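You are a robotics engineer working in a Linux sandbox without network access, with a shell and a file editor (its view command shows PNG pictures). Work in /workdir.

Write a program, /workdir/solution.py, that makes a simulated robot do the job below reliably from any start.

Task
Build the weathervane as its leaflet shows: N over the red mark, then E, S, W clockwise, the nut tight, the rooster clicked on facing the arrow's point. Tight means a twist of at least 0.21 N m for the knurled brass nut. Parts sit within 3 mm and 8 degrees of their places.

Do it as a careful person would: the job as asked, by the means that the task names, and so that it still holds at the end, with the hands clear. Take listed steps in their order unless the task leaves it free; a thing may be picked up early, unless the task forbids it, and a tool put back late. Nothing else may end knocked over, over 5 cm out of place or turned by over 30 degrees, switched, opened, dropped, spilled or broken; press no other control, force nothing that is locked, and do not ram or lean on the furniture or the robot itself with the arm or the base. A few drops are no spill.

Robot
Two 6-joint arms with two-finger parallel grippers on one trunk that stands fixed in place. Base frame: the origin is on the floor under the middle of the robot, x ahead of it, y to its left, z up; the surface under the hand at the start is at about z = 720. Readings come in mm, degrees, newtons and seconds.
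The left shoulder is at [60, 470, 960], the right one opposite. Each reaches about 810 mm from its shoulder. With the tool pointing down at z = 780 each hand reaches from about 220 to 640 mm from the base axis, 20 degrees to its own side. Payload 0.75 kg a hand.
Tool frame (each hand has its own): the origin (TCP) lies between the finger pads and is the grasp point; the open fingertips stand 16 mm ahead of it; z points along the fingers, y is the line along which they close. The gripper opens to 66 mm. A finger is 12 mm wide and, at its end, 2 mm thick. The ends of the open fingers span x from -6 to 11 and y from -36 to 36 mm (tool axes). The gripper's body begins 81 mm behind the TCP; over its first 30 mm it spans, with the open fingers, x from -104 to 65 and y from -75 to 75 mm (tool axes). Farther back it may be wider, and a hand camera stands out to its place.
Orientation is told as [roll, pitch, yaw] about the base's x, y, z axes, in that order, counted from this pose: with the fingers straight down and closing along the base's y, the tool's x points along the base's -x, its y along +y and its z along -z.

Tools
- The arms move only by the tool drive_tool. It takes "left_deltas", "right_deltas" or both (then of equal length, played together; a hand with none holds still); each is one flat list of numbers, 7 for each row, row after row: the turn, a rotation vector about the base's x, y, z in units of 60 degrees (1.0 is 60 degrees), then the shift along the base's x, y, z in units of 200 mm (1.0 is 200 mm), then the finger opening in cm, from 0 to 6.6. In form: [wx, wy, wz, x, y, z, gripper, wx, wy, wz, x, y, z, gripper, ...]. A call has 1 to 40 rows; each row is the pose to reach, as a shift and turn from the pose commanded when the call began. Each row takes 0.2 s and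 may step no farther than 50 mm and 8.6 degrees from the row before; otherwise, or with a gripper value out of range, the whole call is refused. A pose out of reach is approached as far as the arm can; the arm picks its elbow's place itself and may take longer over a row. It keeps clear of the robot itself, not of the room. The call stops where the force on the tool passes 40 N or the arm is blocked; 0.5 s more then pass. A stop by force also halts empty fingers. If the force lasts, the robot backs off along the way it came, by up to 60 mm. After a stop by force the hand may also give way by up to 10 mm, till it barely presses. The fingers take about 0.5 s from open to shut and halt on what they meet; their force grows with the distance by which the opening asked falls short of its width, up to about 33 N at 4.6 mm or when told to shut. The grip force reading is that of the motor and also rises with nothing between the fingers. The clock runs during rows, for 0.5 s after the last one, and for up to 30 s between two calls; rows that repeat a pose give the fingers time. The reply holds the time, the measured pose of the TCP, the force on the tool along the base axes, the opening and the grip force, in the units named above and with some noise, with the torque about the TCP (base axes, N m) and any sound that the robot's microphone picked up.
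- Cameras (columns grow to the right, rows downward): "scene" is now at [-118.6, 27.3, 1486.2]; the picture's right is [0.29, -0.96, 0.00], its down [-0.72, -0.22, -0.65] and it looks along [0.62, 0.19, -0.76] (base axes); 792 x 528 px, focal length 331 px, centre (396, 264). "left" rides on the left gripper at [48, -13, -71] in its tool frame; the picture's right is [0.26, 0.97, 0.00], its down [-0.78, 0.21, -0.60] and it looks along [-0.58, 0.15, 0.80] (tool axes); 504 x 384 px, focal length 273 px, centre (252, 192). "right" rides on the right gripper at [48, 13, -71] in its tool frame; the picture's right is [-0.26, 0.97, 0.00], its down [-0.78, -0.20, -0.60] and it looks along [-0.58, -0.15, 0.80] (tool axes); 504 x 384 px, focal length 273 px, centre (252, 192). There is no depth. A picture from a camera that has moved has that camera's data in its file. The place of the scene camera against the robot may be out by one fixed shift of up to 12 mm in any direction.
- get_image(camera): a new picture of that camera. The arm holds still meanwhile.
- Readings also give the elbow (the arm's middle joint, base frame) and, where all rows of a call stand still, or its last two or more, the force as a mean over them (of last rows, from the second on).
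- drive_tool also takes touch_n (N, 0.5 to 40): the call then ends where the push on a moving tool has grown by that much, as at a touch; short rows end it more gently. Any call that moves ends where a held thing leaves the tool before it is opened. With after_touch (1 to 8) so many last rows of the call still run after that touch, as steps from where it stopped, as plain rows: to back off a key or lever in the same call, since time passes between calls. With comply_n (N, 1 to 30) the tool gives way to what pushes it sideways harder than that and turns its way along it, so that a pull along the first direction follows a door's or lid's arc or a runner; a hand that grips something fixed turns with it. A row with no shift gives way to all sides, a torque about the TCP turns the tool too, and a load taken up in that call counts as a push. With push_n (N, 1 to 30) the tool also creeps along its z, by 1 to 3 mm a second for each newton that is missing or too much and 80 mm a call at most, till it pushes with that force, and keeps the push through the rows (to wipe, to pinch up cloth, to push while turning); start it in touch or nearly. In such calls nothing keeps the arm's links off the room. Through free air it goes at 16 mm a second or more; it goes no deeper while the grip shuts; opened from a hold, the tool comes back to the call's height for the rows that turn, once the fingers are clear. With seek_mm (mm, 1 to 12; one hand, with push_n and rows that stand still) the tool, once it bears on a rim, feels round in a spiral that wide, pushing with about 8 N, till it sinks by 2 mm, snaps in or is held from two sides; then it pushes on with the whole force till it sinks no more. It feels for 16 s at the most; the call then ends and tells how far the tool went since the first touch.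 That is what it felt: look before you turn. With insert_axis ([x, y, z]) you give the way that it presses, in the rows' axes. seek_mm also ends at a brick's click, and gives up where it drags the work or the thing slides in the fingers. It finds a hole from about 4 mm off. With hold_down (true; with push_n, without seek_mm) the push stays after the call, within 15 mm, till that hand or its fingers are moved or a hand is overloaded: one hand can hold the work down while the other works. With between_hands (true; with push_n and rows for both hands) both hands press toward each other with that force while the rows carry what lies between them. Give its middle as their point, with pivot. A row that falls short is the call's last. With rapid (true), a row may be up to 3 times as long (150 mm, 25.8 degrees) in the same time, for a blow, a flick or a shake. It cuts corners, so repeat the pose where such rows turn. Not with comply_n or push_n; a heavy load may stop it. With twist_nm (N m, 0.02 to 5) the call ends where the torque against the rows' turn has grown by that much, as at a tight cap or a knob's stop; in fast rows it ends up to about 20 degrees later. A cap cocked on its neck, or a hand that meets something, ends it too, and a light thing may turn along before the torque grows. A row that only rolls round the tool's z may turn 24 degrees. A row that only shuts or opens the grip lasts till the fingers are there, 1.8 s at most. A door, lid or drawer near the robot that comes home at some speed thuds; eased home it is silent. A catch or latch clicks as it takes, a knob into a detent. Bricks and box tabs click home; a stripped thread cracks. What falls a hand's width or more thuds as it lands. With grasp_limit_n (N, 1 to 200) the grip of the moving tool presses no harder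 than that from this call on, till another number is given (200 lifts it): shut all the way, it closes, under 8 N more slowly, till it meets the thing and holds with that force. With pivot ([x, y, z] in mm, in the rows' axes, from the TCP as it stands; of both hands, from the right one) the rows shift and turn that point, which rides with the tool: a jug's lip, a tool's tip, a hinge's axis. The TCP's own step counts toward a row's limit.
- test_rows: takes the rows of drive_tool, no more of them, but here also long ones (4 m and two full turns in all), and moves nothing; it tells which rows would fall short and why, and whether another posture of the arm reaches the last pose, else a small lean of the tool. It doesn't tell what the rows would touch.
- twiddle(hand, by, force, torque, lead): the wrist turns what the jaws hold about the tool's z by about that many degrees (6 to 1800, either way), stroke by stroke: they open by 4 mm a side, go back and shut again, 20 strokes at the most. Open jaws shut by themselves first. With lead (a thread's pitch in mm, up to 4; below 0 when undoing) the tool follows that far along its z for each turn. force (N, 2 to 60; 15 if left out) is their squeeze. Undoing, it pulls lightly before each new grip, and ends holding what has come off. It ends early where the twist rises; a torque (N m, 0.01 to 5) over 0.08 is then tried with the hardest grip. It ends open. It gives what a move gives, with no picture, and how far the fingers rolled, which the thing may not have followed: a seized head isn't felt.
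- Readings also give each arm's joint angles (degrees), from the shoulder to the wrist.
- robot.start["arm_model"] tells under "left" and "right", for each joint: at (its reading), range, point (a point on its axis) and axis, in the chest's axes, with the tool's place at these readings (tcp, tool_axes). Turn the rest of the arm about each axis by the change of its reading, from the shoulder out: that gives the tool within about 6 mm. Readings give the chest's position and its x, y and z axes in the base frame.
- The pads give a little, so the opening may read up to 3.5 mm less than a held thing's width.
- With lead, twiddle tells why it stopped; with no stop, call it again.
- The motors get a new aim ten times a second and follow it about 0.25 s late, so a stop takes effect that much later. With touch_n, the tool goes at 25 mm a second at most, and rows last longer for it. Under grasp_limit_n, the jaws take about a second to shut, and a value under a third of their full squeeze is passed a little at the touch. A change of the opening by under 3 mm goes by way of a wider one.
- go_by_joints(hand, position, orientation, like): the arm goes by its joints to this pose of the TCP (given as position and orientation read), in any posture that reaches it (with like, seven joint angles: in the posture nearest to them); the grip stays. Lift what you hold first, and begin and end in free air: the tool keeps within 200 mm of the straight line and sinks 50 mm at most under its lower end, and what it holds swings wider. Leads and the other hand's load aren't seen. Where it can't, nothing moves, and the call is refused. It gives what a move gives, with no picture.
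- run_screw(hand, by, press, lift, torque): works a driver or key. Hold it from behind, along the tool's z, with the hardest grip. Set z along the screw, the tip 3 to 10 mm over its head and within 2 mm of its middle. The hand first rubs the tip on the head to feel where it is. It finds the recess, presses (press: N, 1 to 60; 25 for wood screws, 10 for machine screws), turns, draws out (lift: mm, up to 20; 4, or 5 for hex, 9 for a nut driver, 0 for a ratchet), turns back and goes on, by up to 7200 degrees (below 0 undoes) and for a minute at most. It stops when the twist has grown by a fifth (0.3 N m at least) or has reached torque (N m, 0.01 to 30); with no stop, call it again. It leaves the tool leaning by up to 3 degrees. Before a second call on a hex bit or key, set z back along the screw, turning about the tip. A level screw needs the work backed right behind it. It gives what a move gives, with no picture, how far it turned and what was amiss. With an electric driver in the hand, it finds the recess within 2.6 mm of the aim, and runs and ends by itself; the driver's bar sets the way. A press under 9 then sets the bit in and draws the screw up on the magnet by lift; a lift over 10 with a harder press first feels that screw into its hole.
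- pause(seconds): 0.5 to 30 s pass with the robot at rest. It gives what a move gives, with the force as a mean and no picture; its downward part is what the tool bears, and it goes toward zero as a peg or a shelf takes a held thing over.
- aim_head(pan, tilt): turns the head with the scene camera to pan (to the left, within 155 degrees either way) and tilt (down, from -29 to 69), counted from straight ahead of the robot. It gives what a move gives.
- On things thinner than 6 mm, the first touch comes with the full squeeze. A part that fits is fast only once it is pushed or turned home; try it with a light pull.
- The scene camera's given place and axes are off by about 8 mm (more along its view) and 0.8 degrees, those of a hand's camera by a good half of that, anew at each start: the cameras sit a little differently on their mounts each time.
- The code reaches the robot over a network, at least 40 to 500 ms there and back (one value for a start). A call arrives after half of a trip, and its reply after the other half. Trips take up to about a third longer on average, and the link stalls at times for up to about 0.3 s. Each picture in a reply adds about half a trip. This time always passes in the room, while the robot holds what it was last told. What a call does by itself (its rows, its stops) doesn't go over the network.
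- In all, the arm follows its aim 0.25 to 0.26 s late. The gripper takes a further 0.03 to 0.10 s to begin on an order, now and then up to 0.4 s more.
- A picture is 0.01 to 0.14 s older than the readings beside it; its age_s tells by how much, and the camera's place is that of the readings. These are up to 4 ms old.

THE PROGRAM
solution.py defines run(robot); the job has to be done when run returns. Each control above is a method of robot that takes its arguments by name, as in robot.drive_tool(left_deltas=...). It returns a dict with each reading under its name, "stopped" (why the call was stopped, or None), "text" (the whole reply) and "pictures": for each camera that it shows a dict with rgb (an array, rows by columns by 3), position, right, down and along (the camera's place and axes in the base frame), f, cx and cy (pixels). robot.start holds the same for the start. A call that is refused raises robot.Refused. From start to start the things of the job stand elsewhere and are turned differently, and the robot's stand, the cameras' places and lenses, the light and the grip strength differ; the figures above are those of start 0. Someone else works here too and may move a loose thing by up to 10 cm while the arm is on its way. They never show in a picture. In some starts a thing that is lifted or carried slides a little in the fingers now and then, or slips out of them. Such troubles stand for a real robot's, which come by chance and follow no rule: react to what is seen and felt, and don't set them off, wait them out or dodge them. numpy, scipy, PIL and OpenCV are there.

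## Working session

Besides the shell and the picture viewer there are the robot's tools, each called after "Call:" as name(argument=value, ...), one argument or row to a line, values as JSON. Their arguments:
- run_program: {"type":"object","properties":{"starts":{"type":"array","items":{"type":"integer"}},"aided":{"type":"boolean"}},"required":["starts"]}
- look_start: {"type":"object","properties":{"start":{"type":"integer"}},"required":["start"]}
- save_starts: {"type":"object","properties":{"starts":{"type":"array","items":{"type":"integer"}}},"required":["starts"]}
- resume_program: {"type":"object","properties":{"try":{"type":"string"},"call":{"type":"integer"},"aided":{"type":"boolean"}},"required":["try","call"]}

Start 0 reads:
t: 0.0
left_position: [281.0, 72.3, 1064.0]
left_orientation: [0.6, 0.3, -0.2]
left_force: [-0.1, -0.1, -1.1]
left_moment: [0.02, -0.01, 0.03]
left_opening: 66.0
left_grip_force: 0.1
left_joint angles: [60.9, 20.5, 0.0, 61.2, 0.0, 99.1, 60.7]
left_elbow: [137.3, 330.5, 1220.1]
right_position: [321.2, -149.6, 1060.5]
right_orientation: [-0.6, 0.3, 0.0]
right_force: [-0.8, -1.1, 0.2]
right_moment: [-0.03, 0.04, 0.01]
right_opening: 66.1
right_grip_force: 0.1
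right_joint angles: [50.9, 11.2, 0.0, 75.5, -0.1, 94.1, 50.8]
right_elbow: [130.9, -375.7, 1243.9]
chest position: [0.1, 0.0, 960.0]
chest axes: [[1.0, -0.0002, 0.0], [0.0002, 1.0, 0.0], [0.0, 0.0, 1.0]]
head pan, tilt: [17.1, 49.2]
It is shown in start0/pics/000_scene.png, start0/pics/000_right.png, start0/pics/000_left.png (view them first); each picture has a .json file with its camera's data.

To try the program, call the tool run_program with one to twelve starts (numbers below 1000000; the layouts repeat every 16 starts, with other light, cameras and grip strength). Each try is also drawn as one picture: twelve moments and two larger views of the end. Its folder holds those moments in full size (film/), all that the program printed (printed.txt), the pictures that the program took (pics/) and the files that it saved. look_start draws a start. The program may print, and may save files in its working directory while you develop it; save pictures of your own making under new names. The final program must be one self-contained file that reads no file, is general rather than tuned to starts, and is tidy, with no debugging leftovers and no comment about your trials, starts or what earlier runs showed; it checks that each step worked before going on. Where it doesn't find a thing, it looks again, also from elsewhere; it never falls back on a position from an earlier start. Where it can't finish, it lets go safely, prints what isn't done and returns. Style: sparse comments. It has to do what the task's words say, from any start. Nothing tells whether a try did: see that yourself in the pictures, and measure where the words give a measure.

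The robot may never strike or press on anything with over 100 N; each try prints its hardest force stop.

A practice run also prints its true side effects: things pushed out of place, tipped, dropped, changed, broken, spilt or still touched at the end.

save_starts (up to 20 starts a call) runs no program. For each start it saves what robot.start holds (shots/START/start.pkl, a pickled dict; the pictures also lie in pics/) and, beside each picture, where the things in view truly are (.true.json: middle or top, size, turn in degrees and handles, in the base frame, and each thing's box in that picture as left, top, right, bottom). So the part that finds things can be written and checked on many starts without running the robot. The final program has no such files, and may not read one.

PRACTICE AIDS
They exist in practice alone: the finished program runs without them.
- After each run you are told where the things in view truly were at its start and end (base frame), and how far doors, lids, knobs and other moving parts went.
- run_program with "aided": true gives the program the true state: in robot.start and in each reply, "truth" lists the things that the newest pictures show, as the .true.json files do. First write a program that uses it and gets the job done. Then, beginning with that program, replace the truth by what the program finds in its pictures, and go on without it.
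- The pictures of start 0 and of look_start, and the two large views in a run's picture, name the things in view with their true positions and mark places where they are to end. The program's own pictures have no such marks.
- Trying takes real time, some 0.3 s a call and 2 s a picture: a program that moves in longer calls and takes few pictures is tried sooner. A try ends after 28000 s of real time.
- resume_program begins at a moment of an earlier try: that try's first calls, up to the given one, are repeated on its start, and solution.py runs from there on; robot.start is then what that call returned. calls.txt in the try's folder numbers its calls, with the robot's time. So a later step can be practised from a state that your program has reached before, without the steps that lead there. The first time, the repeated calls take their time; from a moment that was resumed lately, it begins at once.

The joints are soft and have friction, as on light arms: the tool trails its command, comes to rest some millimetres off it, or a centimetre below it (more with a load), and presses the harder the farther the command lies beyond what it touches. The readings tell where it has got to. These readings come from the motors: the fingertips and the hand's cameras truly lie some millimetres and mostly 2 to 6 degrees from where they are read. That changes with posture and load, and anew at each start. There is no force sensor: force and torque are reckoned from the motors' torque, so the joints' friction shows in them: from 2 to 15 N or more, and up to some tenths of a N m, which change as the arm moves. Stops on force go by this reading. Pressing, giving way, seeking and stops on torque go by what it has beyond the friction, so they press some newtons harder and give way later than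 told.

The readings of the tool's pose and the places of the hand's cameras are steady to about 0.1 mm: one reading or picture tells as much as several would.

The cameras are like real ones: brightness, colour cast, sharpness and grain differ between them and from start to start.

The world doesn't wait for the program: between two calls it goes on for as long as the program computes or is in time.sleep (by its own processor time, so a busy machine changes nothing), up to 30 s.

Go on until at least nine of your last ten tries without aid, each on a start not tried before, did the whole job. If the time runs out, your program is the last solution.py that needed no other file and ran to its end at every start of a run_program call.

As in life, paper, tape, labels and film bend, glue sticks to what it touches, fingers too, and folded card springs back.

```bash
cd /workdir; ls -laR . | head -50; cat start0/pics/*.json; nproc; free -g; python3 -c "import cv2, numpy, scipy; print(cv2.__version__, numpy.__version__, scipy.__version__)"
```

```text
.:
total 16
drwxr-xr-x  4 agent agent 4096 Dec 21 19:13 .
drwxr-xr-x 22 root  root  4096 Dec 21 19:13 ..
drwxr-xr-x  2 agent agent 4096 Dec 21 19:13 pics
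drwxr-xr-x  3 agent agent 4096 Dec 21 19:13 start0

./pics:
total 8
drwxr-xr-x 2 agent agent 4096 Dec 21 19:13 .
drwxr-xr-x 4 agent agent 4096 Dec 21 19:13 ..

./start0:
total 12
drwxr-xr-x 3 agent agent 4096 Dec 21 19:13 .
drwxr-xr-x 4 agent agent 4096 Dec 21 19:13 ..
drwxr-xr-x 2 agent agent 4096 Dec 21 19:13 pics

./start0/pics:
total 1156
drwxr-xr-x 2 agent agent   4096 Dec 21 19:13 .
drwxr-xr-x 3 agent agent   4096 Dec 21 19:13 ..
-rw-r--r-- 1 agent agent    195 Jan  1  1970 000_left.json
-rw-r--r-- 1 agent agent 288664 Jan  1  1970 000_left.png
-rw-r--r-- 1 agent agent    197 Jan  1  1970 000_right.json
-rw-r--r-- 1 agent agent 264983 Jan  1  1970 000_right.png
-rw-r--r-- 1 agent agent    196 Jan  1  1970 000_scene.json
-rw-r--r-- 1 agent agent 602345 Jan  1  1970 000_scene.png
{"position": [233.5, 59.4, 1135.0], "right": [-0.2523, 0.9676, 0.0106], "down": [0.7801, 0.1969, 0.5939], "along": [0.5727, 0.1581, -0.8045], "f": 272.7, "cx": 252.0, "cy": 192.0, "age_s": 0.095}{"position": [273.3, -137.3, 1132.0], "right": [0.2551, 0.9669, -0.0131], "down": [0.7794, -0.1975, 0.5945], "along": [0.5721, -0.1619, -0.804], "f": 272.7, "cx": 252.0, "cy": 192.0, "age_s": 0.09}{"position": [-118.6, 27.3, 1486.2], "right": [0.2941, -0.9558, 0.0], "down": [-0.7234, -0.2226, -0.6536], "along": [0.6247, 0.1922, -0.7568], "f": 331.1, "cx": 396.0, "cy": 264.0, "age_s": 0.084}2
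               total        used        free      shared  buff/cache   available
Mem:               3           0           3           0           0           3
Swap:              0           0           0
4.12.0 2.3.5 1.16.1
```

View /workdir/start0/pics/000_scene.png

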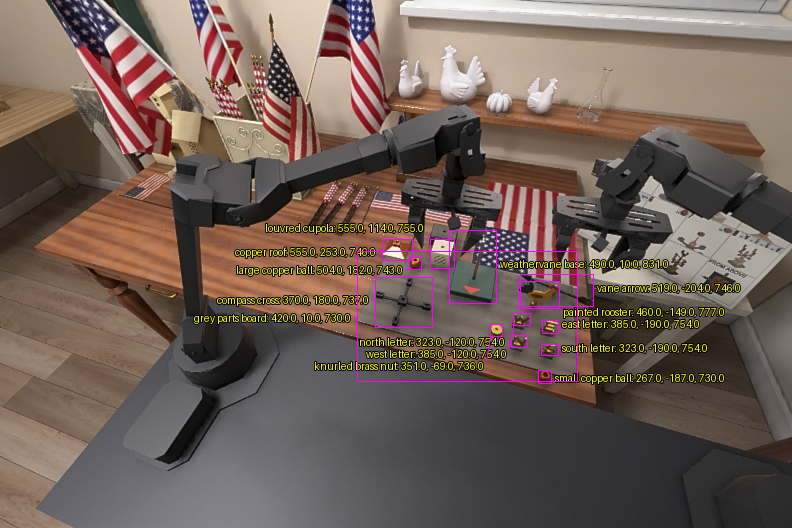

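View /workdir/start0/pics/000_right.png

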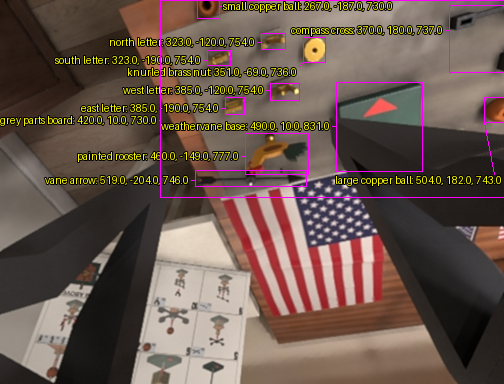

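View /workdir/start0/pics/000_left.png

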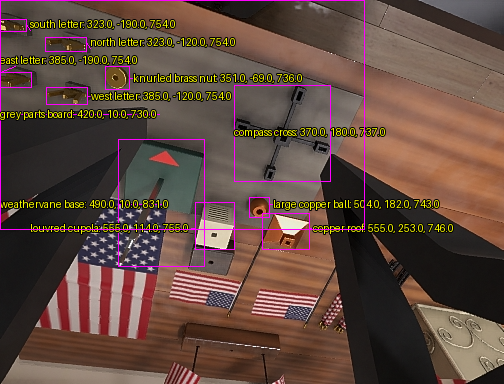

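Call:
save_starts(
  starts=[0,1,2,3,4,5,6,7,8,9,10,11,12,13,14,15],
)

```text
shots/0: start.pkl, pics/000_scene.true.json, pics/000_right.true.json, pics/000_left.true.json
shots/1: start.pkl, pics/000_scene.true.json, pics/000_right.true.json, pics/000_left.true.json
shots/2: start.pkl, pics/000_scene.true.json, pics/000_right.true.json, pics/000_left.true.json
shots/3: start.pkl, pics/000_scene.true.json, pics/000_right.true.json, pics/000_left.true.json
shots/4: start.pkl, pics/000_scene.true.json, pics/000_right.true.json, pics/000_left.true.json
shots/5: start.pkl, pics/000_scene.true.json, pics/000_right.true.json, pics/000_left.true.json
shots/6: start.pkl, pics/000_scene.true.json, pics/000_right.true.json, pics/000_left.true.json
shots/7: start.pkl, pics/000_scene.true.json, pics/000_right.true.json, pics/000_left.true.json
shots/8: start.pkl, pics/000_scene.true.json, pics/000_right.true.json, pics/000_left.true.json
shots/9: start.pkl, pics/000_scene.true.json, pics/000_right.true.json, pics/000_left.true.json
shots/10: start.pkl, pics/000_scene.true.json, pics/000_right.true.json, pics/000_left.true.json
shots/11: start.pkl, pics/000_scene.true.json, pics/000_right.true.json, pics/000_left.true.json
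shots/12: start.pkl, pics/000_scene.true.json, pics/000_right.true.json, pics/000_left.true.json
shots/13: start.pkl, pics/000_scene.true.json, pics/000_right.true.json, pics/000_left.true.json
shots/14: start.pkl, pics/000_scene.true.json, pics/000_right.true.json, pics/000_left.true.json
shots/15: start.pkl, pics/000_scene.true.json, pics/000_right.true.json, pics/000_left.true.json
```

Call:
look_start(
  start=1,
)

```text
t: 0.0
left_position: [343.5, 89.0, 1039.1]
left_orientation: [0.6, 0.4, -0.1]
left_force: [0.1, -1.1, 1.3]
left_moment: [0.04, 0.0, 0.02]
left_opening: 65.9
left_grip_force: 0.1
left_joint angles: [53.4, 24.6, 0.0, 59.5, 0.0, 96.6, 53.3]
left_elbow: [165.9, 326.0, 1205.2]
right_position: [372.3, -190.5, 1017.5]
right_orientation: [-0.4, 0.5, 0.0]
right_force: [0.7, -0.2, 0.3]
right_moment: [-0.02, -0.03, 0.02]
right_opening: 66.1
right_grip_force: 0.1
right_joint angles: [41.8, 12.4, 0.0, 82.0, 0.1, 86.3, 41.7]
right_elbow: [151.7, -388.5, 1241.2]
chest position: [0.1, -0.0, 960.1]
chest axes: [[1.0, -0.0002, 0.0], [0.0002, 1.0, 0.0], [0.0, 0.0, 1.0]]
head pan, tilt: [-1.0, 47.6]
pictures: runs/002_start1/pics/000_scene.png, runs/002_start1/pics/000_right.png, runs/002_start1/pics/000_left.png
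```

```bash
cd /workdir; ls -R shots/0 runs; cat shots/0/pics/000_scene.true.json; echo; python3 -c "
import pickle
d=pickle.load(open('shots/0/start.pkl','rb'))
for k,v in d.items():
    if k!='pictures': print(k,':',v)
for k,v in d['pictures'].items():
    print(k,{a:(b if a!='rgb' else b.shape) for a,b in v.items()})
"
```

```text
runs:
002_start1

runs/002_start1:
pics

runs/002_start1/pics:
000_left.json
000_left.png
000_right.json
000_right.png
000_scene.json
000_scene.png

shots/0:
pics
start.pkl

shots/0/pics:
000_left.json
000_left.png
000_left.true.json
000_right.json
000_right.png
000_right.true.json
000_scene.json
000_scene.png
000_scene.true.json
{"time_s": 0.0, "things": [{"name": "weathervane base", "centre": [490.0, 10.0, 831.0], "size": [115.0, 115.0, 205.0], "yaw": -90.0, "tilt": 0, "foot_top_z": [729.0, 934.0], "box": [449, 230, 496, 303]}, {"name": "louvred cupola", "centre": [555.0, 114.0, 755.0], "size": [56.0, 56.0, 52.0], "yaw": 0.0, "tilt": 0, "foot_top_z": [729.0, 781.0], "box": [430, 239, 454, 268]}, {"name": "copper roof", "centre": [555.0, 253.0, 746.0], "size": [72.0, 72.0, 34.0], "yaw": -91.0, "tilt": 0, "foot_top_z": [729.0, 763.0], "box": [382, 239, 412, 260]}, {"name": "large copper ball", "centre": [504.0, 182.0, 743.0], "size": [36.0, 36.0, 28.0], "yaw": -177.0, "tilt": 0, "foot_top_z": [729.0, 757.0], "box": [409, 257, 421, 269]}, {"name": "compass cross", "centre": [370.0, 180.0, 737.0], "size": [154.0, 154.0, 16.0], "yaw": -90.0, "tilt": 0, "foot_top_z": [729.0, 745.0], "box": [375, 277, 432, 327]}, {"name": "small copper ball", "centre": [267.0, -187.0, 730.0], "size": [27.0, 27.0, 20.0], "yaw": -33.0, "tilt": 0, "foot_top_z": [720.0, 740.0], "box": [538, 370, 551, 383]}, {"name": "north letter", "centre": [323.0, -120.0, 754.0],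 "size": [28.0, 5.0, 50.0], "yaw": -90.0, "tilt": 0, "foot_top_z": [729.0, 779.0], "box": [511, 335, 527, 347]}, {"name": "east letter", "centre": [385.0, -190.0, 754.0], "size": [28.0, 5.0, 50.0], "yaw": -90.0, "tilt": 0, "foot_top_z": [729.0, 779.0], "box": [542, 320, 558, 333]}, {"name": "south letter", "centre": [323.0, -190.0, 754.0], "size": [28.0, 5.0, 50.0], "yaw": -90.0, "tilt": 0, "foot_top_z": [729.0, 779.0], "box": [541, 344, 558, 355]}, {"name": "west letter", "centre": [385.0, -120.0, 754.0], "size": [37.0, 5.0, 50.0], "yaw": -90.0, "tilt": 0, "foot_top_z": [729.0, 779.0], "box": [513, 313, 530, 325]}, {"name": "vane arrow", "centre": [519.0, -204.0, 746.0], "size": [188.0, 18.0, 34.0], "yaw": 76.0, "tilt": 0, "foot_top_z": [729.0, 762.0], "box": [520, 274, 593, 306]}, {"name": "knurled brass nut", "centre": [351.0, -69.0, 736.0], "size": [28.0, 28.0, 14.0], "yaw": -78.0, "tilt": 0, "foot_top_z": [729.0, 743.0], "box": [490, 324, 502, 336]}, {"name": "painted rooster", "centre": [460.0, -149.0, 777.0], "size": [91.0, 16.0, 96.0], "yaw": -90.0, "tilt": 0, "foot_top_z": [729.0, 825.0], "box": [518, 281, 559, 308]}, {"name": "grey parts board", "centre": [420.0, 10.0, 730.0], "size": [540.0, 280.0, 21.0], "yaw": -90.0, "tilt": 0, "foot_top_z": [720.0, 741.0], "box": [357, 251, 577, 381]}]}
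stopped : None
text : t: 0.0
left_position: [281.0, 72.3, 1064.0]
left_orientation: [0.6, 0.3, -0.2]
left_force: [-0.1, -0.1, -1.1]
left_moment: [0.02, -0.01, 0.03]
left_opening: 66.0
left_grip_force: 0.1
left_joint angles: [60.9, 20.5, 0.0, 61.2, 0.0, 99.1, 60.7]
left_elbow: [137.3, 330.5, 1220.1]
right_position: [321.2, -149.6, 1060.5]
right_orientation: [-0.6, 0.3, 0.0]
right_force: [-0.8, -1.1, 0.2]
right_moment: [-0.03, 0.04, 0.01]
right_opening: 66.1
right_grip_force: 0.1
right_joint angles: [50.9, 11.2, 0.0, 75.5, -0.1, 94.1, 50.8]
right_elbow: [130.9, -375.7, 1243.9]
chest position: [0.1, 0.0, 960.0]
chest axes: [[1.0, -0.0002, 0.0], [0.0002, 1.0, 0.0], [0.0, 0.0, 1.0]]
head pan, tilt: [17.1, 49.2]
t : 0.0
left_position : [281.0, 72.3, 1064.0]
left_orientation : [0.6, 0.3, -0.2]
left_force : [-0.1, -0.1, -1.1]
left_moment : [0.02, -0.01, 0.03]
left_opening : 66.0
left_grip_force : 0.1
left_joint angles : [60.9, 20.5, 0.0, 61.2, 0.0, 99.1, 60.7]
left_elbow : [137.3, 330.5, 1220.1]
right_position : [321.2, -149.6, 1060.5]
right_orientation : [-0.6, 0.3, 0.0]
right_force : [-0.8, -1.1, 0.2]
right_moment : [-0.03, 0.04, 0.01]
right_opening : 66.1
right_grip_force : 0.1
right_joint angles : [50.9, 11.2, 0.0, 75.5, -0.1, 94.1, 50.8]
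right_elbow : [130.9, -375.7, 1243.9]
chest position : [0.1, 0.0, 960.0]
chest axes : [[1.0, -0.0002, 0.0], [0.0002, 1.0, 0.0], [0.0, 0.0, 1.0]]
head pan, tilt : [17.1, 49.2]
arm_model : {'left': {'at': [60.93, 20.46, 0.0, 61.18, 0.03, 99.07, 60.68], 'range': [[-175.0, 175.0], [-104.0, 70.0], [0.0, 0.0], [2.0, 178.0], [-175.0, 175.0], [-105.0, 126.0], [-175.0, 175.0]], 'point': [[60.0, 470.0, -48.0], [60.0, 470.0, 0.0], [60.0, 470.0, 0.0], [138.1, 329.6, 260.3], [234.2, 156.6, 289.3], [282.3, 70.2, 303.9], [281.6, 71.3, 199.1]], 'axis': [[0.0, 0.0, -1.0], [0.874, 0.4859, 0.0], [0.0, 0.0, 0.0], [0.874, 0.4859, 0.0], [-0.4808, 0.8647, -0.1453], [0.874, 0.4859, -0.0005], [0.0065, -0.0106, 0.9999]], 'slides': [False, False, False, False, False, False, False], 'tcp': [281.1, 72.3, 104.1], 'tool_axes': [[-1.0, 0.0036, 0.0057], [0.0036, 0.9999, 0.0106], [-0.0057, 0.0106, -0.9999]]}, 'right': {'at': [50.87, 11.18, 0.0, 75.47, -0.09, 94.08, 50.78], 'range': [[-175.0, 175.0], [-104.0, 70.0], [0.0, 0.0], [2.0, 178.0], [-175.0, 175.0], [-105.0, 126.0], [-175.0, 175.0]], 'point': [[60.0, -470.0, -48.1], [60.0, -470.0, 0.0], [60.0, -470.0, 0.0], [133.6, -379.6, 282.8], [259.6, -224.7, 294.5], [322.6, -147.2, 300.3], [321.8, -148.4, 195.6]], 'axis': [[0.0, 0.0, 1.0], [-0.7758, 0.631, 0.0], [0.0, 0.0, 0.0], [-0.7758, 0.631, 0.0], [0.63, 0.7744, 0.0585], [-0.7757, 0.6311, -0.0015], [-0.0068, -0.0108, -0.9999]], 'slides': [False, False, False, False, False, False, False], 'tcp': [321.3, -149.4, 100.6], 'tool_axes': [[-1.0, -0.0007, 0.0061], [-0.0008, 0.9999, -0.0108], [-0.0061, -0.0108, -0.9999]]}}
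scene {'position': array([-118.6,   27.3, 1486.2]), 'right': array([ 0.2941, -0.9558,  0.    ]), 'down': array([-0.7234, -0.2226, -0.6536]), 'along': array([ 0.6247,  0.1922, -0.7568]), 'f': 331.1, 'cx': 396.0, 'cy': 264.0, 'age_s': 0.084, 'rgb': (528, 792, 3)}
right {'position': array([ 273.3, -137.3, 1132. ]), 'right': array([ 0.2551,  0.9669, -0.0131]), 'down': array([ 0.7794, -0.1975,  0.5945]), 'along': array([ 0.5721, -0.1619, -0.804 ]), 'f': 272.7, 'cx': 252.0, 'cy': 192.0, 'age_s': 0.09, 'rgb': (384, 504, 3)}
left {'position': array([ 233.5,   59.4, 1135. ]), 'right': array([-0.2523,  0.9676,  0.0106]), 'down': array([0.7801, 0.1969, 0.5939]), 'along': array([ 0.5727,  0.1581, -0.8045]), 'f': 272.7, 'cx': 252.0, 'cy': 192.0, 'age_s': 0.095, 'rgb': (384, 504, 3)}
```

View /workdir/runs/002_start1/pics/000_scene.png

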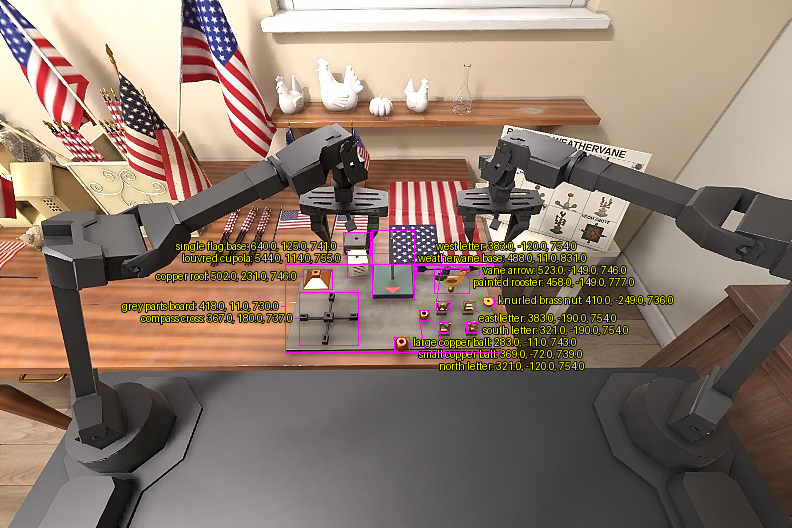

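```bash
cd /workdir; python3 -c "
import json,collections
T=collections.defaultdict(dict)
for s in range(16):
    for c in ['scene','left','right']:
        for t in json.load(open(f'shots/{s}/pics/000_{c}.true.json'))['things']:
            T[t['name']][s]=t
for n in T:
    print(n)
    for s,t in sorted(T[n].items()):
        print('   ',s,t['centre'],t['size'],t['yaw'],t['tilt'],t['foot_top_z'],{k:v for k,v in t.items() if k not in ('name','centre','size','yaw','tilt','foot_top_z','box')} or '')
"
python3 -c "
from PIL import Image
ims=[Image.open(f'/workdir/shots/{s}/pics/000_scene.png') for s in range(16)]
for k in range(4):
    M=Image.new('RGB',(792*2,528*2))
    for i in range(4): M.paste(ims[k*4+i],((i%2)*792,(i//2)*528))
    M.save(f'/workdir/pics/m{k}.png')
"
```

```text
weathervane base
    0 [490.0, 10.0, 831.0] [115.0, 115.0, 205.0] -90.0 0 [729.0, 934.0] 
    1 [488.0, 11.0, 831.0] [115.0, 115.0, 205.0] -90.0 0 [729.0, 934.0] 
    2 [451.0, 165.0, 831.0] [115.0, 115.0, 205.0] -45.0 0 [729.0, 934.0] 
    3 [490.0, 61.0, 832.0] [115.0, 115.0, 205.0] -88.0 0 [729.0, 934.0] 
    4 [478.0, 106.0, 831.0] [115.0, 115.0, 205.0] -15.0 0 [729.0, 934.0] 
    5 [486.0, 16.0, 831.0] [115.0, 115.0, 205.0] -89.0 0 [729.0, 934.0] 
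    6 [488.0, 133.0, 832.0] [115.0, 115.0, 205.0] -88.0 0 [729.0, 934.0] 
    7 [490.0, 10.0, 831.0] [115.0, 115.0, 205.0] -90.0 0 [729.0, 934.0] 
    8 [481.0, 12.0, 831.0] [115.0, 115.0, 205.0] -89.0 0 [729.0, 934.0] 
    9 [540.0, 160.0, 831.0] [115.0, 115.0, 205.0] -90.0 0 [729.0, 934.0] 
    10 [449.0, 124.0, 831.0] [115.0, 115.0, 205.0] 42.0 0 [729.0, 934.0] 
    11 [482.0, -5.0, 831.0] [115.0, 115.0, 205.0] -90.0 0 [729.0, 934.0] 
    12 [445.0, 177.0, 831.0] [115.0, 115.0, 205.0] -45.0 0 [729.0, 934.0] 
    13 [481.0, 141.0, 831.0] [115.0, 115.0, 205.0] -45.0 0 [729.0, 934.0] 
    14 [436.0, 84.0, 831.0] [115.0, 115.0, 205.0] -131.0 0 [729.0, 934.0] 
    15 [445.0, 177.0, 831.0] [115.0, 115.0, 205.0] -45.0 0 [729.0, 934.0] 
louvred cupola
    0 [555.0, 114.0, 755.0] [56.0, 56.0, 52.0] 0.0 0 [729.0, 781.0] 
    1 [544.0, 114.0, 755.0] [56.0, 56.0, 52.0] 11.0 0 [729.0, 781.0] 
    2 [350.0, 450.0, 746.0] [56.0, 56.0, 52.0] 9.0 0 [720.0, 772.0] 
    3 [358.0, 13.0, 755.0] [56.0, 56.0, 52.0] 27.0 0 [729.0, 781.0] 
    4 [306.0, 117.0, 755.0] [56.0, 56.0, 52.0] -180.0 0 [729.0, 781.0] 
    5 [505.0, 137.0, 755.0] [56.0, 56.0, 52.0] -89.0 0 [729.0, 781.0] 
    6 [503.0, 253.0, 755.0] [56.0, 56.0, 52.0] -88.0 0 [729.0, 781.0] 
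    7 [507.0, 219.0, 755.0] [56.0, 56.0, 52.0] 83.0 0 [729.0, 781.0] 
    8 [498.0, 132.0, 755.0] [56.0, 56.0, 52.0] -89.0 0 [729.0, 781.0] 
    9 [585.0, 283.0, 755.0] [56.0, 56.0, 52.0] -179.0 0 [729.0, 781.0] 
    10 [410.0, 240.0, 755.0] [56.0, 56.0, 52.0] -45.0 0 [729.0, 781.0] 
    11 [502.0, 115.0, 755.0] [56.0, 56.0, 52.0] -90.0 0 [729.0, 781.0] 
    12 [375.0, 276.0, 755.0] [56.0, 56.0, 52.0] -45.0 0 [729.0, 781.0] 
    13 [410.0, 240.0, 755.0] [56.0, 56.0, 52.0] -45.0 0 [729.0, 781.0] 
    14 [410.0, 240.0, 755.0] [56.0, 56.0, 52.0] -45.0 0 [729.0, 781.0] 
    15 [375.0, 305.0, 755.0] [56.0, 56.0, 52.0] 47.0 0 [729.0, 781.0] 
copper roof
    0 [555.0, 253.0, 746.0] [72.0, 72.0, 34.0] -91.0 0 [729.0, 763.0] 
    1 [502.0, 231.0, 746.0] [72.0, 72.0, 34.0] -90.0 0 [729.0, 763.0] 
    2 [305.0, 331.0, 746.0] [72.0, 72.0, 34.0] -45.0 0 [729.0, 763.0] 
    3 [497.0, 278.0, 746.0] [72.0, 72.0, 34.0] -88.0 0 [729.0, 763.0] 
    4 [536.0, 311.0, 746.0] [72.0, 72.0, 34.0] 47.0 0 [729.0, 763.0] 
    5 [589.0, 258.0, 742.0] [72.0, 72.0, 34.0] 91.0 7 [720.0, 763.0] 
    6 [584.0, 368.0, 742.0] [72.0, 72.0, 34.0] 72.0 7 [720.0, 764.0] 
    7 [604.0, 239.0, 743.0] [72.0, 72.0, 34.0] 30.0 8 [720.0, 767.0] 
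    8 [555.0, 237.0, 745.0] [72.0, 72.0, 34.0] 166.0 6 [723.0, 767.0] 
    9 [555.0, 380.0, 746.0] [72.0, 72.0, 34.0] -90.0 0 [729.0, 763.0] 
    10 [384.0, 360.0, 745.0] [72.0, 72.0, 34.0] 120.0 5 [724.0, 765.0] 
    11 [497.0, 215.0, 746.0] [72.0, 72.0, 34.0] -90.0 0 [729.0, 763.0] 
    12 [346.0, 366.0, 746.0] [72.0, 72.0, 34.0] -137.0 0 [729.0, 763.0] 
    13 [368.0, 334.0, 746.0] [72.0, 72.0, 34.0] -139.0 0 [729.0, 763.0] 
    14 [402.0, 405.0, 740.0] [72.0, 72.0, 34.0] -118.0 3 [720.0, 759.0] 
    15 [301.0, 343.0, 746.0] [72.0, 72.0, 34.0] -45.0 0 [729.0, 763.0] 
large copper ball
    0 [504.0, 182.0, 743.0] [36.0, 36.0, 28.0] -177.0 0 [729.0, 757.0] 
    1 [283.0, -11.0, 743.0] [36.0, 36.0, 28.0] -15.0 0 [729.0, 757.0] 
    2 [515.0, -131.0, 743.0] [36.0, 36.0, 28.0] -7.0 0 [729.0, 757.0] 
    3 [370.0, 85.0, 743.0] [36.0, 36.0, 28.0] -88.0 0 [729.0, 757.0] 
    4 [363.0, 44.0, 743.0] [36.0, 36.0, 28.0] 134.0 0 [729.0, 757.0] 
    5 [494.0, 237.0, 743.0] [36.0, 36.0, 28.0] -88.0 0 [729.0, 757.0] 
    6 [264.0, 48.0, 734.0] [36.0, 36.0, 28.0] -51.0 0 [720.0, 748.0] 
    7 [537.0, 107.0, 743.0] [36.0, 36.0, 28.0] 159.0 0 [729.0, 757.0] 
    8 [572.0, 135.0, 734.0] [36.0, 36.0, 28.0] 172.0 0 [720.0, 748.0] 
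    9 [331.0, -99.0, 743.0] [36.0, 36.0, 28.0] 130.0 0 [729.0, 757.0] 
    10 [420.0, -123.0, 734.0] [36.0, 36.0, 28.0] -55.0 0 [720.0, 748.0] 
    11 [607.0, 257.0, 734.0] [36.0, 36.0, 28.0] -156.0 0 [720.0, 748.0] 
    12 [508.0, 296.0, 734.0] [36.0, 36.0, 28.0] -36.0 0 [720.0, 748.0] 
    13 [425.0, -95.0, 743.0] [36.0, 36.0, 28.0] 173.0 0 [729.0, 757.0] 
    14 [463.0, -135.0, 743.0] [36.0, 36.0, 28.0] 8.0 0 [729.0, 757.0] 
    15 [390.0, -62.0, 743.0] [36.0, 36.0, 28.0] 175.0 0 [729.0, 757.0] 
compass cross
    0 [370.0, 180.0, 737.0] [154.0, 154.0, 16.0] -90.0 0 [729.0, 745.0] 
    1 [367.0, 180.0, 737.0] [154.0, 154.0, 16.0] -90.0 0 [729.0, 745.0] 
    2 [246.0, 201.0, 737.0] [154.0, 154.0, 16.0] -45.0 0 [729.0, 745.0] 
    3 [366.0, 225.0, 737.0] [154.0, 154.0, 16.0] -88.0 0 [729.0, 745.0] 
    4 [370.0, 280.0, 737.0] [154.0, 154.0, 16.0] -90.0 0 [729.0, 745.0] 
    5 [365.0, 185.0, 737.0] [154.0, 154.0, 16.0] -89.0 0 [729.0, 745.0] 
    6 [362.0, 298.0, 737.0] [154.0, 154.0, 16.0] -88.0 0 [729.0, 745.0] 
    7 [370.0, 180.0, 737.0] [154.0, 154.0, 16.0] -90.0 0 [729.0, 745.0] 
    8 [357.0, 179.0, 737.0] [154.0, 154.0, 16.0] -89.0 0 [729.0, 745.0] 
    9 [420.0, 330.0, 737.0] [154.0, 154.0, 16.0] -90.0 0 [729.0, 745.0] 
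    10 [276.0, 177.0, 737.0] [154.0, 154.0, 16.0] -45.0 0 [729.0, 745.0] 
    11 [362.0, 165.0, 737.0] [154.0, 154.0, 16.0] -90.0 0 [729.0, 745.0] 
    12 [240.0, 212.0, 737.0] [154.0, 154.0, 16.0] -45.0 0 [729.0, 745.0] 
    13 [276.0, 177.0, 737.0] [154.0, 154.0, 16.0] -45.0 0 [729.0, 745.0] 
    14 [276.0, 177.0, 737.0] [154.0, 154.0, 16.0] -45.0 0 [729.0, 745.0] 
    15 [240.0, 212.0, 737.0] [154.0, 154.0, 16.0] -45.0 0 [729.0, 745.0] 
small copper ball
    0 [267.0, -187.0, 730.0] [27.0, 27.0, 20.0] -33.0 0 [720.0, 740.0] 
    1 [369.0, -72.0, 739.0] [27.0, 27.0, 20.0] 105.0 0 [729.0, 749.0] 
    2 [541.0, 326.0, 730.0] [27.0, 27.0, 20.0] 36.0 0 [720.0, 740.0] 
    3 [534.0, -30.0, 739.0] [27.0, 27.0, 20.0] 16.0 0 [729.0, 749.0] 
    4 [259.0, -15.0, 730.0] [27.0, 27.0, 20.0] 163.0 0 [720.0, 740.0] 
    5 [313.0, -50.0, 739.0] [27.0, 27.0, 20.0] 78.0 0 [729.0, 749.0] 
    6 [378.0, 180.0, 739.0] [27.0, 27.0, 20.0] -128.0 0 [729.0, 749.0] 
    7 [266.0, -248.0, 730.0] [27.0, 27.0, 20.0] 42.0 0 [720.0, 740.0] 
    8 [495.0, -95.0, 739.0] [27.0, 27.0, 20.0] -163.0 0 [729.0, 749.0] 
    9 [306.0, 131.0, 730.0] [27.0, 27.0, 20.0] -35.0 0 [720.0, 740.0] 
    10 [574.0, 96.0, 739.0] [27.0, 27.0, 20.0] 115.0 0 [729.0, 749.0] 
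    11 [578.0, 168.0, 730.0] [27.0, 27.0, 20.0] -18.0 0 [720.0, 740.0] 
    12 [384.0, 22.0, 739.0] [27.0, 27.0, 20.0] -144.0 0 [729.0, 749.0] 
    13 [379.0, 1.0, 739.0] [27.0, 27.0, 20.0] -173.0 0 [729.0, 749.0] 
    14 [607.0, -132.0, 732.0] [27.0, 27.0, 20.0] 151.0 19 [717.0, 747.0] 
    15 [553.0, -115.0, 732.0] [27.0, 27.0, 20.0] -26.0 20 [717.0, 748.0] 
north letter
    0 [323.0, -120.0, 754.0] [28.0, 5.0, 50.0] -90.0 0 [729.0, 779.0] 
    1 [321.0, -120.0, 754.0] [28.0, 5.0, 50.0] -90.0 0 [729.0, 779.0] 
    2 [425.0, -45.0, 754.0] [28.0, 5.0, 50.0] -45.0 0 [729.0, 779.0] 
    3 [328.0, -76.0, 754.0] [28.0, 5.0, 50.0] -88.0 0 [729.0, 780.0] 
    4 [323.0, -20.0, 754.0] [28.0, 5.0, 50.0] -90.0 0 [729.0, 779.0] 
    5 [321.0, -115.0, 754.0] [28.0, 5.0, 50.0] -89.0 0 [729.0, 779.0] 
    6 [326.0, -3.0, 755.0] [28.0, 5.0, 50.0] -88.0 0 [729.0, 780.0] 
    7 [323.0, -120.0, 754.0] [28.0, 5.0, 50.0] -90.0 0 [729.0, 779.0] 
    8 [317.0, -122.0, 754.0] [28.0, 5.0, 50.0] -89.0 0 [729.0, 779.0] 
    9 [373.0, 30.0, 754.0] [28.0, 5.0, 50.0] -90.0 0 [729.0, 779.0] 
    10 [455.0, -69.0, 754.0] [28.0, 5.0, 50.0] -45.0 0 [729.0, 779.0] 
    11 [315.0, -135.0, 754.0] [28.0, 5.0, 50.0] -90.0 0 [729.0, 779.0] 
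    12 [419.0, -33.0, 754.0] [28.0, 5.0, 50.0] -45.0 0 [729.0, 779.0] 
    13 [455.0, -69.0, 754.0] [28.0, 5.0, 50.0] -45.0 0 [729.0, 779.0] 
    14 [455.0, -69.0, 754.0] [28.0, 5.0, 50.0] -45.0 0 [729.0, 779.0] 
    15 [419.0, -33.0, 754.0] [28.0, 5.0, 50.0] -45.0 0 [729.0, 779.0] 
east letter
    0 [385.0, -190.0, 754.0] [28.0, 5.0, 50.0] -90.0 0 [729.0, 779.0] 
    1 [383.0, -190.0, 754.0] [28.0, 5.0, 50.0] -90.0 0 [729.0, 779.0] 
    2 [518.0, -50.0, 754.0] [28.0, 5.0, 50.0] -45.0 0 [729.0, 779.0] 
    3 [393.0, -143.0, 754.0] [28.0, 5.0, 50.0] -88.0 0 [729.0, 780.0] 
    4 [385.0, -90.0, 754.0] [28.0, 5.0, 50.0] -90.0 0 [729.0, 779.0] 
    5 [383.0, -185.0, 754.0] [28.0, 5.0, 50.0] -89.0 0 [729.0, 779.0] 
    6 [390.0, -71.0, 755.0] [28.0, 5.0, 50.0] -88.0 0 [729.0, 780.0] 
    7 [385.0, -190.0, 754.0] [28.0, 5.0, 50.0] -90.0 0 [729.0, 779.0] 
    8 [381.0, -191.0, 754.0] [28.0, 5.0, 50.0] -89.0 0 [729.0, 779.0] 
    9 [435.0, -40.0, 754.0] [28.0, 5.0, 50.0] -90.0 0 [729.0, 779.0] 
    10 [548.0, -74.0, 754.0] [28.0, 5.0, 50.0] -45.0 0 [729.0, 779.0] 
    11 [377.0, -205.0, 754.0] [28.0, 5.0, 50.0] -90.0 0 [729.0, 779.0] 
    12 [513.0, -39.0, 754.0] [28.0, 5.0, 50.0] -45.0 0 [729.0, 779.0] 
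    13 [548.0, -74.0, 754.0] [28.0, 5.0, 50.0] -45.0 0 [729.0, 779.0] 
    14 [548.0, -74.0, 754.0] [28.0, 5.0, 50.0] -45.0 0 [729.0, 779.0] 
    15 [513.0, -39.0, 754.0] [28.0, 5.0, 50.0] -45.0 0 [729.0, 779.0] 
south letter
    0 [323.0, -190.0, 754.0] [28.0, 5.0, 50.0] -90.0 0 [729.0, 779.0] 
    1 [321.0, -190.0, 754.0] [28.0, 5.0, 50.0] -90.0 0 [729.0, 779.0] 
    2 [474.0, -94.0, 754.0] [28.0, 5.0, 50.0] -45.0 0 [729.0, 779.0] 
    3 [330.0, -145.0, 754.0] [28.0, 5.0, 50.0] -88.0 0 [729.0, 779.0] 
    4 [323.0, -90.0, 754.0] [28.0, 5.0, 50.0] -90.0 0 [729.0, 779.0] 
    5 [321.0, -185.0, 754.0] [28.0, 5.0, 50.0] -89.0 0 [729.0, 779.0] 
    6 [328.0, -73.0, 755.0] [28.0, 5.0, 50.0] -88.0 0 [729.0, 780.0] 
    7 [323.0, -190.0, 754.0] [28.0, 5.0, 50.0] -90.0 0 [729.0, 779.0] 
    8 [319.0, -192.0, 754.0] [28.0, 5.0, 50.0] -89.0 0 [729.0, 779.0] 
    9 [373.0, -40.0, 754.0] [28.0, 5.0, 50.0] -90.0 0 [729.0, 779.0] 
    10 [504.0, -118.0, 754.0] [28.0, 5.0, 50.0] -45.0 0 [729.0, 779.0] 
    11 [315.0, -205.0, 754.0] [28.0, 5.0, 50.0] -90.0 0 [729.0, 779.0] 
    12 [469.0, -83.0, 754.0] [28.0, 5.0, 50.0] -45.0 0 [729.0, 779.0] 
    13 [504.0, -118.0, 754.0] [28.0, 5.0, 50.0] -45.0 0 [729.0, 779.0] 
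    14 [504.0, -118.0, 754.0] [28.0, 5.0, 50.0] -45.0 0 [729.0, 779.0] 
    15 [469.0, -83.0, 754.0] [28.0, 5.0, 50.0] -45.0 0 [729.0, 779.0] 
west letter
    0 [385.0, -120.0, 754.0] [37.0, 5.0, 50.0] -90.0 0 [729.0, 779.0] 
    1 [383.0, -120.0, 754.0] [37.0, 5.0, 50.0] -90.0 0 [729.0, 779.0] 
    2 [468.0, -1.0, 754.0] [37.0, 5.0, 50.0] -45.0 0 [729.0, 779.0] 
    3 [390.0, -73.0, 754.0] [37.0, 5.0, 50.0] -88.0 0 [729.0, 779.0] 
    4 [385.0, -20.0, 754.0] [37.0, 5.0, 50.0] -90.0 0 [729.0, 779.0] 
    5 [383.0, -115.0, 754.0] [37.0, 5.0, 50.0] -89.0 0 [729.0, 779.0] 
    6 [388.0, -1.0, 754.0] [37.0, 5.0, 50.0] -88.0 0 [729.0, 779.0] 
    7 [385.0, -120.0, 754.0] [37.0, 5.0, 50.0] -90.0 0 [729.0, 779.0] 
    8 [379.0, -121.0, 754.0] [37.0, 5.0, 50.0] -89.0 0 [729.0, 779.0] 
    9 [435.0, 30.0, 754.0] [37.0, 5.0, 50.0] -90.0 0 [729.0, 779.0] 
    10 [499.0, -25.0, 754.0] [37.0, 5.0, 50.0] -45.0 0 [729.0, 779.0] 
    11 [377.0, -135.0, 754.0] [37.0, 5.0, 50.0] -90.0 0 [729.0, 779.0] 
    12 [463.0, 11.0, 754.0] [37.0, 5.0, 50.0] -45.0 0 [729.0, 779.0] 
    13 [499.0, -25.0, 754.0] [37.0, 5.0, 50.0] -45.0 0 [729.0, 779.0] 
    14 [499.0, -25.0, 754.0] [37.0, 5.0, 50.0] -45.0 0 [729.0, 779.0] 
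    15 [463.0, 11.0, 754.0] [37.0, 5.0, 50.0] -45.0 0 [729.0, 779.0] 
vane arrow
    0 [519.0, -204.0, 746.0] [188.0, 18.0, 34.0] 76.0 0 [729.0, 762.0] 
    1 [523.0, -149.0, 746.0] [188.0, 18.0, 34.0] -90.0 0 [729.0, 762.0] 
    2 [589.0, 77.0, 746.0] [188.0, 18.0, 34.0] -45.0 0 [729.0, 762.0] 
    3 [370.0, -257.0, 737.0] [188.0, 18.0, 34.0] 4.0 0 [720.0, 754.0] 
    4 [422.0, -76.0, 746.0] [188.0, 18.0, 34.0] -93.0 0 [729.0, 762.0] 
    5 [523.0, -143.0, 746.0] [188.0, 18.0, 34.0] -89.0 0 [729.0, 762.0] 
    6 [529.0, -26.0, 746.0] [188.0, 18.0, 34.0] -88.0 0 [729.0, 763.0] 
    7 [531.0, -177.0, 746.0] [188.0, 18.0, 34.0] 94.0 0 [729.0, 762.0] 
    8 [290.0, -130.0, 746.0] [188.0, 18.0, 34.0] 89.0 0 [729.0, 763.0] 
    9 [575.0, 0.0, 746.0] [188.0, 18.0, 34.0] -90.0 0 [729.0, 762.0] 
    10 [510.0, -83.0, 746.0] [188.0, 18.0, 34.0] 133.0 0 [729.0, 763.0] 
    11 [517.0, -165.0, 746.0] [188.0, 18.0, 34.0] -90.0 0 [729.0, 762.0] 
    12 [583.0, 89.0, 746.0] [188.0, 18.0, 34.0] -45.0 0 [729.0, 762.0] 
    13 [619.0, 53.0, 746.0] [188.0, 18.0, 34.0] -45.0 0 [729.0, 762.0] 
    14 [619.0, 53.0, 746.0] [188.0, 18.0, 34.0] -45.0 0 [729.0, 762.0] 
    15 [583.0, 88.0, 746.0] [188.0, 18.0, 34.0] -45.0 0 [729.0, 762.0] 
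knurled brass nut
    0 [351.0, -69.0, 736.0] [28.0, 28.0, 14.0] -78.0 0 [729.0, 743.0] 
    1 [410.0, -249.0, 736.0] [28.0, 28.0, 14.0] -166.0 0 [729.0, 743.0] 
    2 [353.0, -10.0, 736.0] [28.0, 28.0, 14.0] 50.0 0 [729.0, 743.0] 
    3 [463.0, -179.0, 736.0] [28.0, 28.0, 14.0] 166.0 0 [729.0, 743.0] 
    4 [265.0, 40.0, 727.0] [28.0, 28.0, 14.0] -129.0 0 [720.0, 734.0] 
    5 [414.0, -245.0, 736.0] [28.0, 28.0, 14.0] 10.0 0 [729.0, 743.0] 
    6 [279.0, -72.0, 732.0] [28.0, 28.0, 14.0] -143.0 53 [713.0, 751.0] 
    7 [452.0, -283.0, 727.0] [28.0, 28.0, 14.0] -173.0 0 [720.0, 734.0] 
    8 [356.0, 26.0, 736.0] [28.0, 28.0, 14.0] -47.0 0 [729.0, 743.0] 
    9 [379.0, 197.0, 736.0] [28.0, 28.0, 14.0] -131.0 0 [729.0, 743.0] 
    10 [363.0, -23.0, 736.0] [28.0, 28.0, 14.0] 134.0 0 [729.0, 743.0] 
    11 [393.0, -48.0, 736.0] [28.0, 28.0, 14.0] 111.0 0 [729.0, 743.0] 
    12 [519.0, -148.0, 729.0] [28.0, 28.0, 14.0] 110.0 16 [717.0, 741.0] 
    13 [493.0, 28.0, 736.0] [28.0, 28.0, 14.0] -130.0 0 [729.0, 743.0] 
    14 [399.0, -45.0, 736.0] [28.0, 28.0, 14.0] 173.0 0 [729.0, 743.0] 
    15 [310.0, 129.0, 736.0] [28.0, 28.0, 14.0] 119.0 0 [729.0, 743.0] 
painted rooster
    0 [460.0, -149.0, 777.0] [91.0, 16.0, 96.0] -90.0 0 [729.0, 825.0] 
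    1 [458.0, -149.0, 777.0] [91.0, 16.0, 96.0] -90.0 0 [729.0, 825.0] 
    2 [542.0, 32.0, 777.0] [91.0, 16.0, 96.0] -45.0 0 [729.0, 825.0] 
    3 [466.0, -100.0, 777.0] [91.0, 16.0, 96.0] -88.0 0 [729.0, 825.0] 
    4 [460.0, -49.0, 777.0] [91.0, 16.0, 96.0] -90.0 0 [729.0, 825.0] 
    5 [458.0, -143.0, 777.0] [91.0, 16.0, 96.0] -89.0 0 [729.0, 825.0] 
    6 [464.0, -27.0, 777.0] [91.0, 16.0, 96.0] -88.0 0 [729.0, 825.0] 
    7 [460.0, -149.0, 777.0] [91.0, 16.0, 96.0] -90.0 0 [729.0, 825.0] 
    8 [455.0, -148.0, 777.0] [91.0, 16.0, 96.0] -89.0 0 [729.0, 825.0] 
    9 [510.0, 1.0, 777.0] [91.0, 16.0, 96.0] -90.0 0 [729.0, 825.0] 
    10 [572.0, 8.0, 777.0] [91.0, 16.0, 96.0] -45.0 0 [729.0, 825.0] 
    11 [452.0, -164.0, 777.0] [91.0, 16.0, 96.0] -90.0 0 [729.0, 825.0] 
    12 [537.0, 43.0, 777.0] [91.0, 16.0, 96.0] -45.0 0 [729.0, 825.0] 
    13 [572.0, 8.0, 777.0] [91.0, 16.0, 96.0] -45.0 0 [729.0, 825.0] 
    14 [572.0, 8.0, 777.0] [91.0, 16.0, 96.0] -45.0 0 [729.0, 825.0] 
    15 [537.0, 43.0, 777.0] [91.0, 16.0, 96.0] -45.0 0 [729.0, 825.0] 
grey parts board
    0 [420.0, 10.0, 730.0] [540.0, 280.0, 21.0] -90.0 0 [720.0, 741.0] 
    1 [418.0, 11.0, 730.0] [540.0, 280.0, 21.0] -90.0 0 [720.0, 741.0] 
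    2 [401.0, 116.0, 730.0] [540.0, 280.0, 21.0] -45.0 0 [720.0, 741.0] 
    3 [422.0, 57.0, 731.0] [540.0, 280.0, 21.0] -88.0 0 [720.0, 741.0] 
    4 [420.0, 110.0, 730.0] [540.0, 280.0, 21.0] -90.0 0 [720.0, 741.0] 
    5 [416.0, 16.0, 730.0] [540.0, 280.0, 21.0] -89.0 0 [720.0, 741.0] 
    6 [418.0, 130.0, 731.0] [540.0, 280.0, 21.0] -88.0 0 [720.0, 741.0] 
    7 [420.0, 10.0, 730.0] [540.0, 280.0, 21.0] -90.0 0 [720.0, 741.0] 
    8 [411.0, 10.0, 730.0] [540.0, 280.0, 21.0] -89.0 0 [720.0, 741.0] 
    9 [470.0, 160.0, 730.0] [540.0, 280.0, 21.0] -90.0 0 [720.0, 741.0] 
    10 [431.0, 92.0, 730.0] [540.0, 280.0, 21.0] -45.0 0 [720.0, 741.0] 
    11 [412.0, -5.0, 730.0] [540.0, 280.0, 21.0] -90.0 0 [720.0, 741.0] 
    12 [396.0, 127.0, 730.0] [540.0, 280.0, 21.0] -45.0 0 [720.0, 741.0] 
    13 [431.0, 92.0, 730.0] [540.0, 280.0, 21.0] -45.0 0 [720.0, 741.0] 
    14 [431.0, 92.0, 730.0] [540.0, 280.0, 21.0] -45.0 0 [720.0, 741.0] 
    15 [396.0, 127.0, 730.0] [540.0, 280.0, 21.0] -45.0 0 [720.0, 741.0] 
single flag base
    1 [640.0, 125.0, 741.0] [80.0, 64.0, 42.0] -90.0 0 [720.0, 762.0] 
    2 [470.0, 364.0, 741.0] [80.0, 64.0, 42.0] -45.0 0 [720.0, 762.0] 
    3 [640.0, 125.0, 741.0] [80.0, 64.0, 42.0] -90.0 0 [720.0, 762.0] 
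    4 [640.0, 225.0, 741.0] [80.0, 64.0, 42.0] -90.0 0 [720.0, 762.0] 
    5 [640.0, 125.0, 741.0] [80.0, 64.0, 42.0] -90.0 0 [720.0, 762.0] 
    7 [640.0, 125.0, 741.0] [80.0, 64.0, 42.0] -90.0 0 [720.0, 762.0] 
    8 [640.0, 125.0, 741.0] [80.0, 64.0, 42.0] -90.0 0 [720.0, 762.0] 
    10 [506.0, 329.0, 741.0] [80.0, 64.0, 42.0] -45.0 0 [720.0, 762.0] 
    11 [640.0, 125.0, 741.0] [80.0, 64.0, 42.0] -90.0 0 [720.0, 762.0] 
    12 [470.0, 364.0, 741.0] [80.0, 64.0, 42.0] -45.0 0 [720.0, 762.0] 
    13 [506.0, 329.0, 741.0] [80.0, 64.0, 42.0] -45.0 0 [720.0, 762.0] 
    14 [506.0, 329.0, 741.0] [80.0, 64.0, 42.0] -45.0 0 [720.0, 762.0] 
    15 [470.0, 364.0, 741.0] [80.0, 64.0, 42.0] -45.0 0 [720.0, 762.0] 
small navy stick flag
    2 [464.0, 486.0, 723.0] [6.0, 5.0, 274.0] -47.0 90 [720.0, 725.0] 
    10 [500.0, 450.0, 723.0] [6.0, 5.0, 274.0] -47.0 90 [720.0, 725.0] 
    12 [464.0, 486.0, 723.0] [6.0, 5.0, 274.0] -47.0 90 [720.0, 725.0] 
long-staffed vintage flag clothTraceback (most recent call last):
  File "<string>", line 11, in <module>
    print('   ',s,t['centre'],t['size'],t['yaw'],t['tilt'],t['foot_top_z'],{k:v for k,v in t.items() if k not in ('name','centre','size','yaw','tilt','foot_top_z','box')} or '')
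                              ~^^^^^^^^
KeyError: 'size'
```

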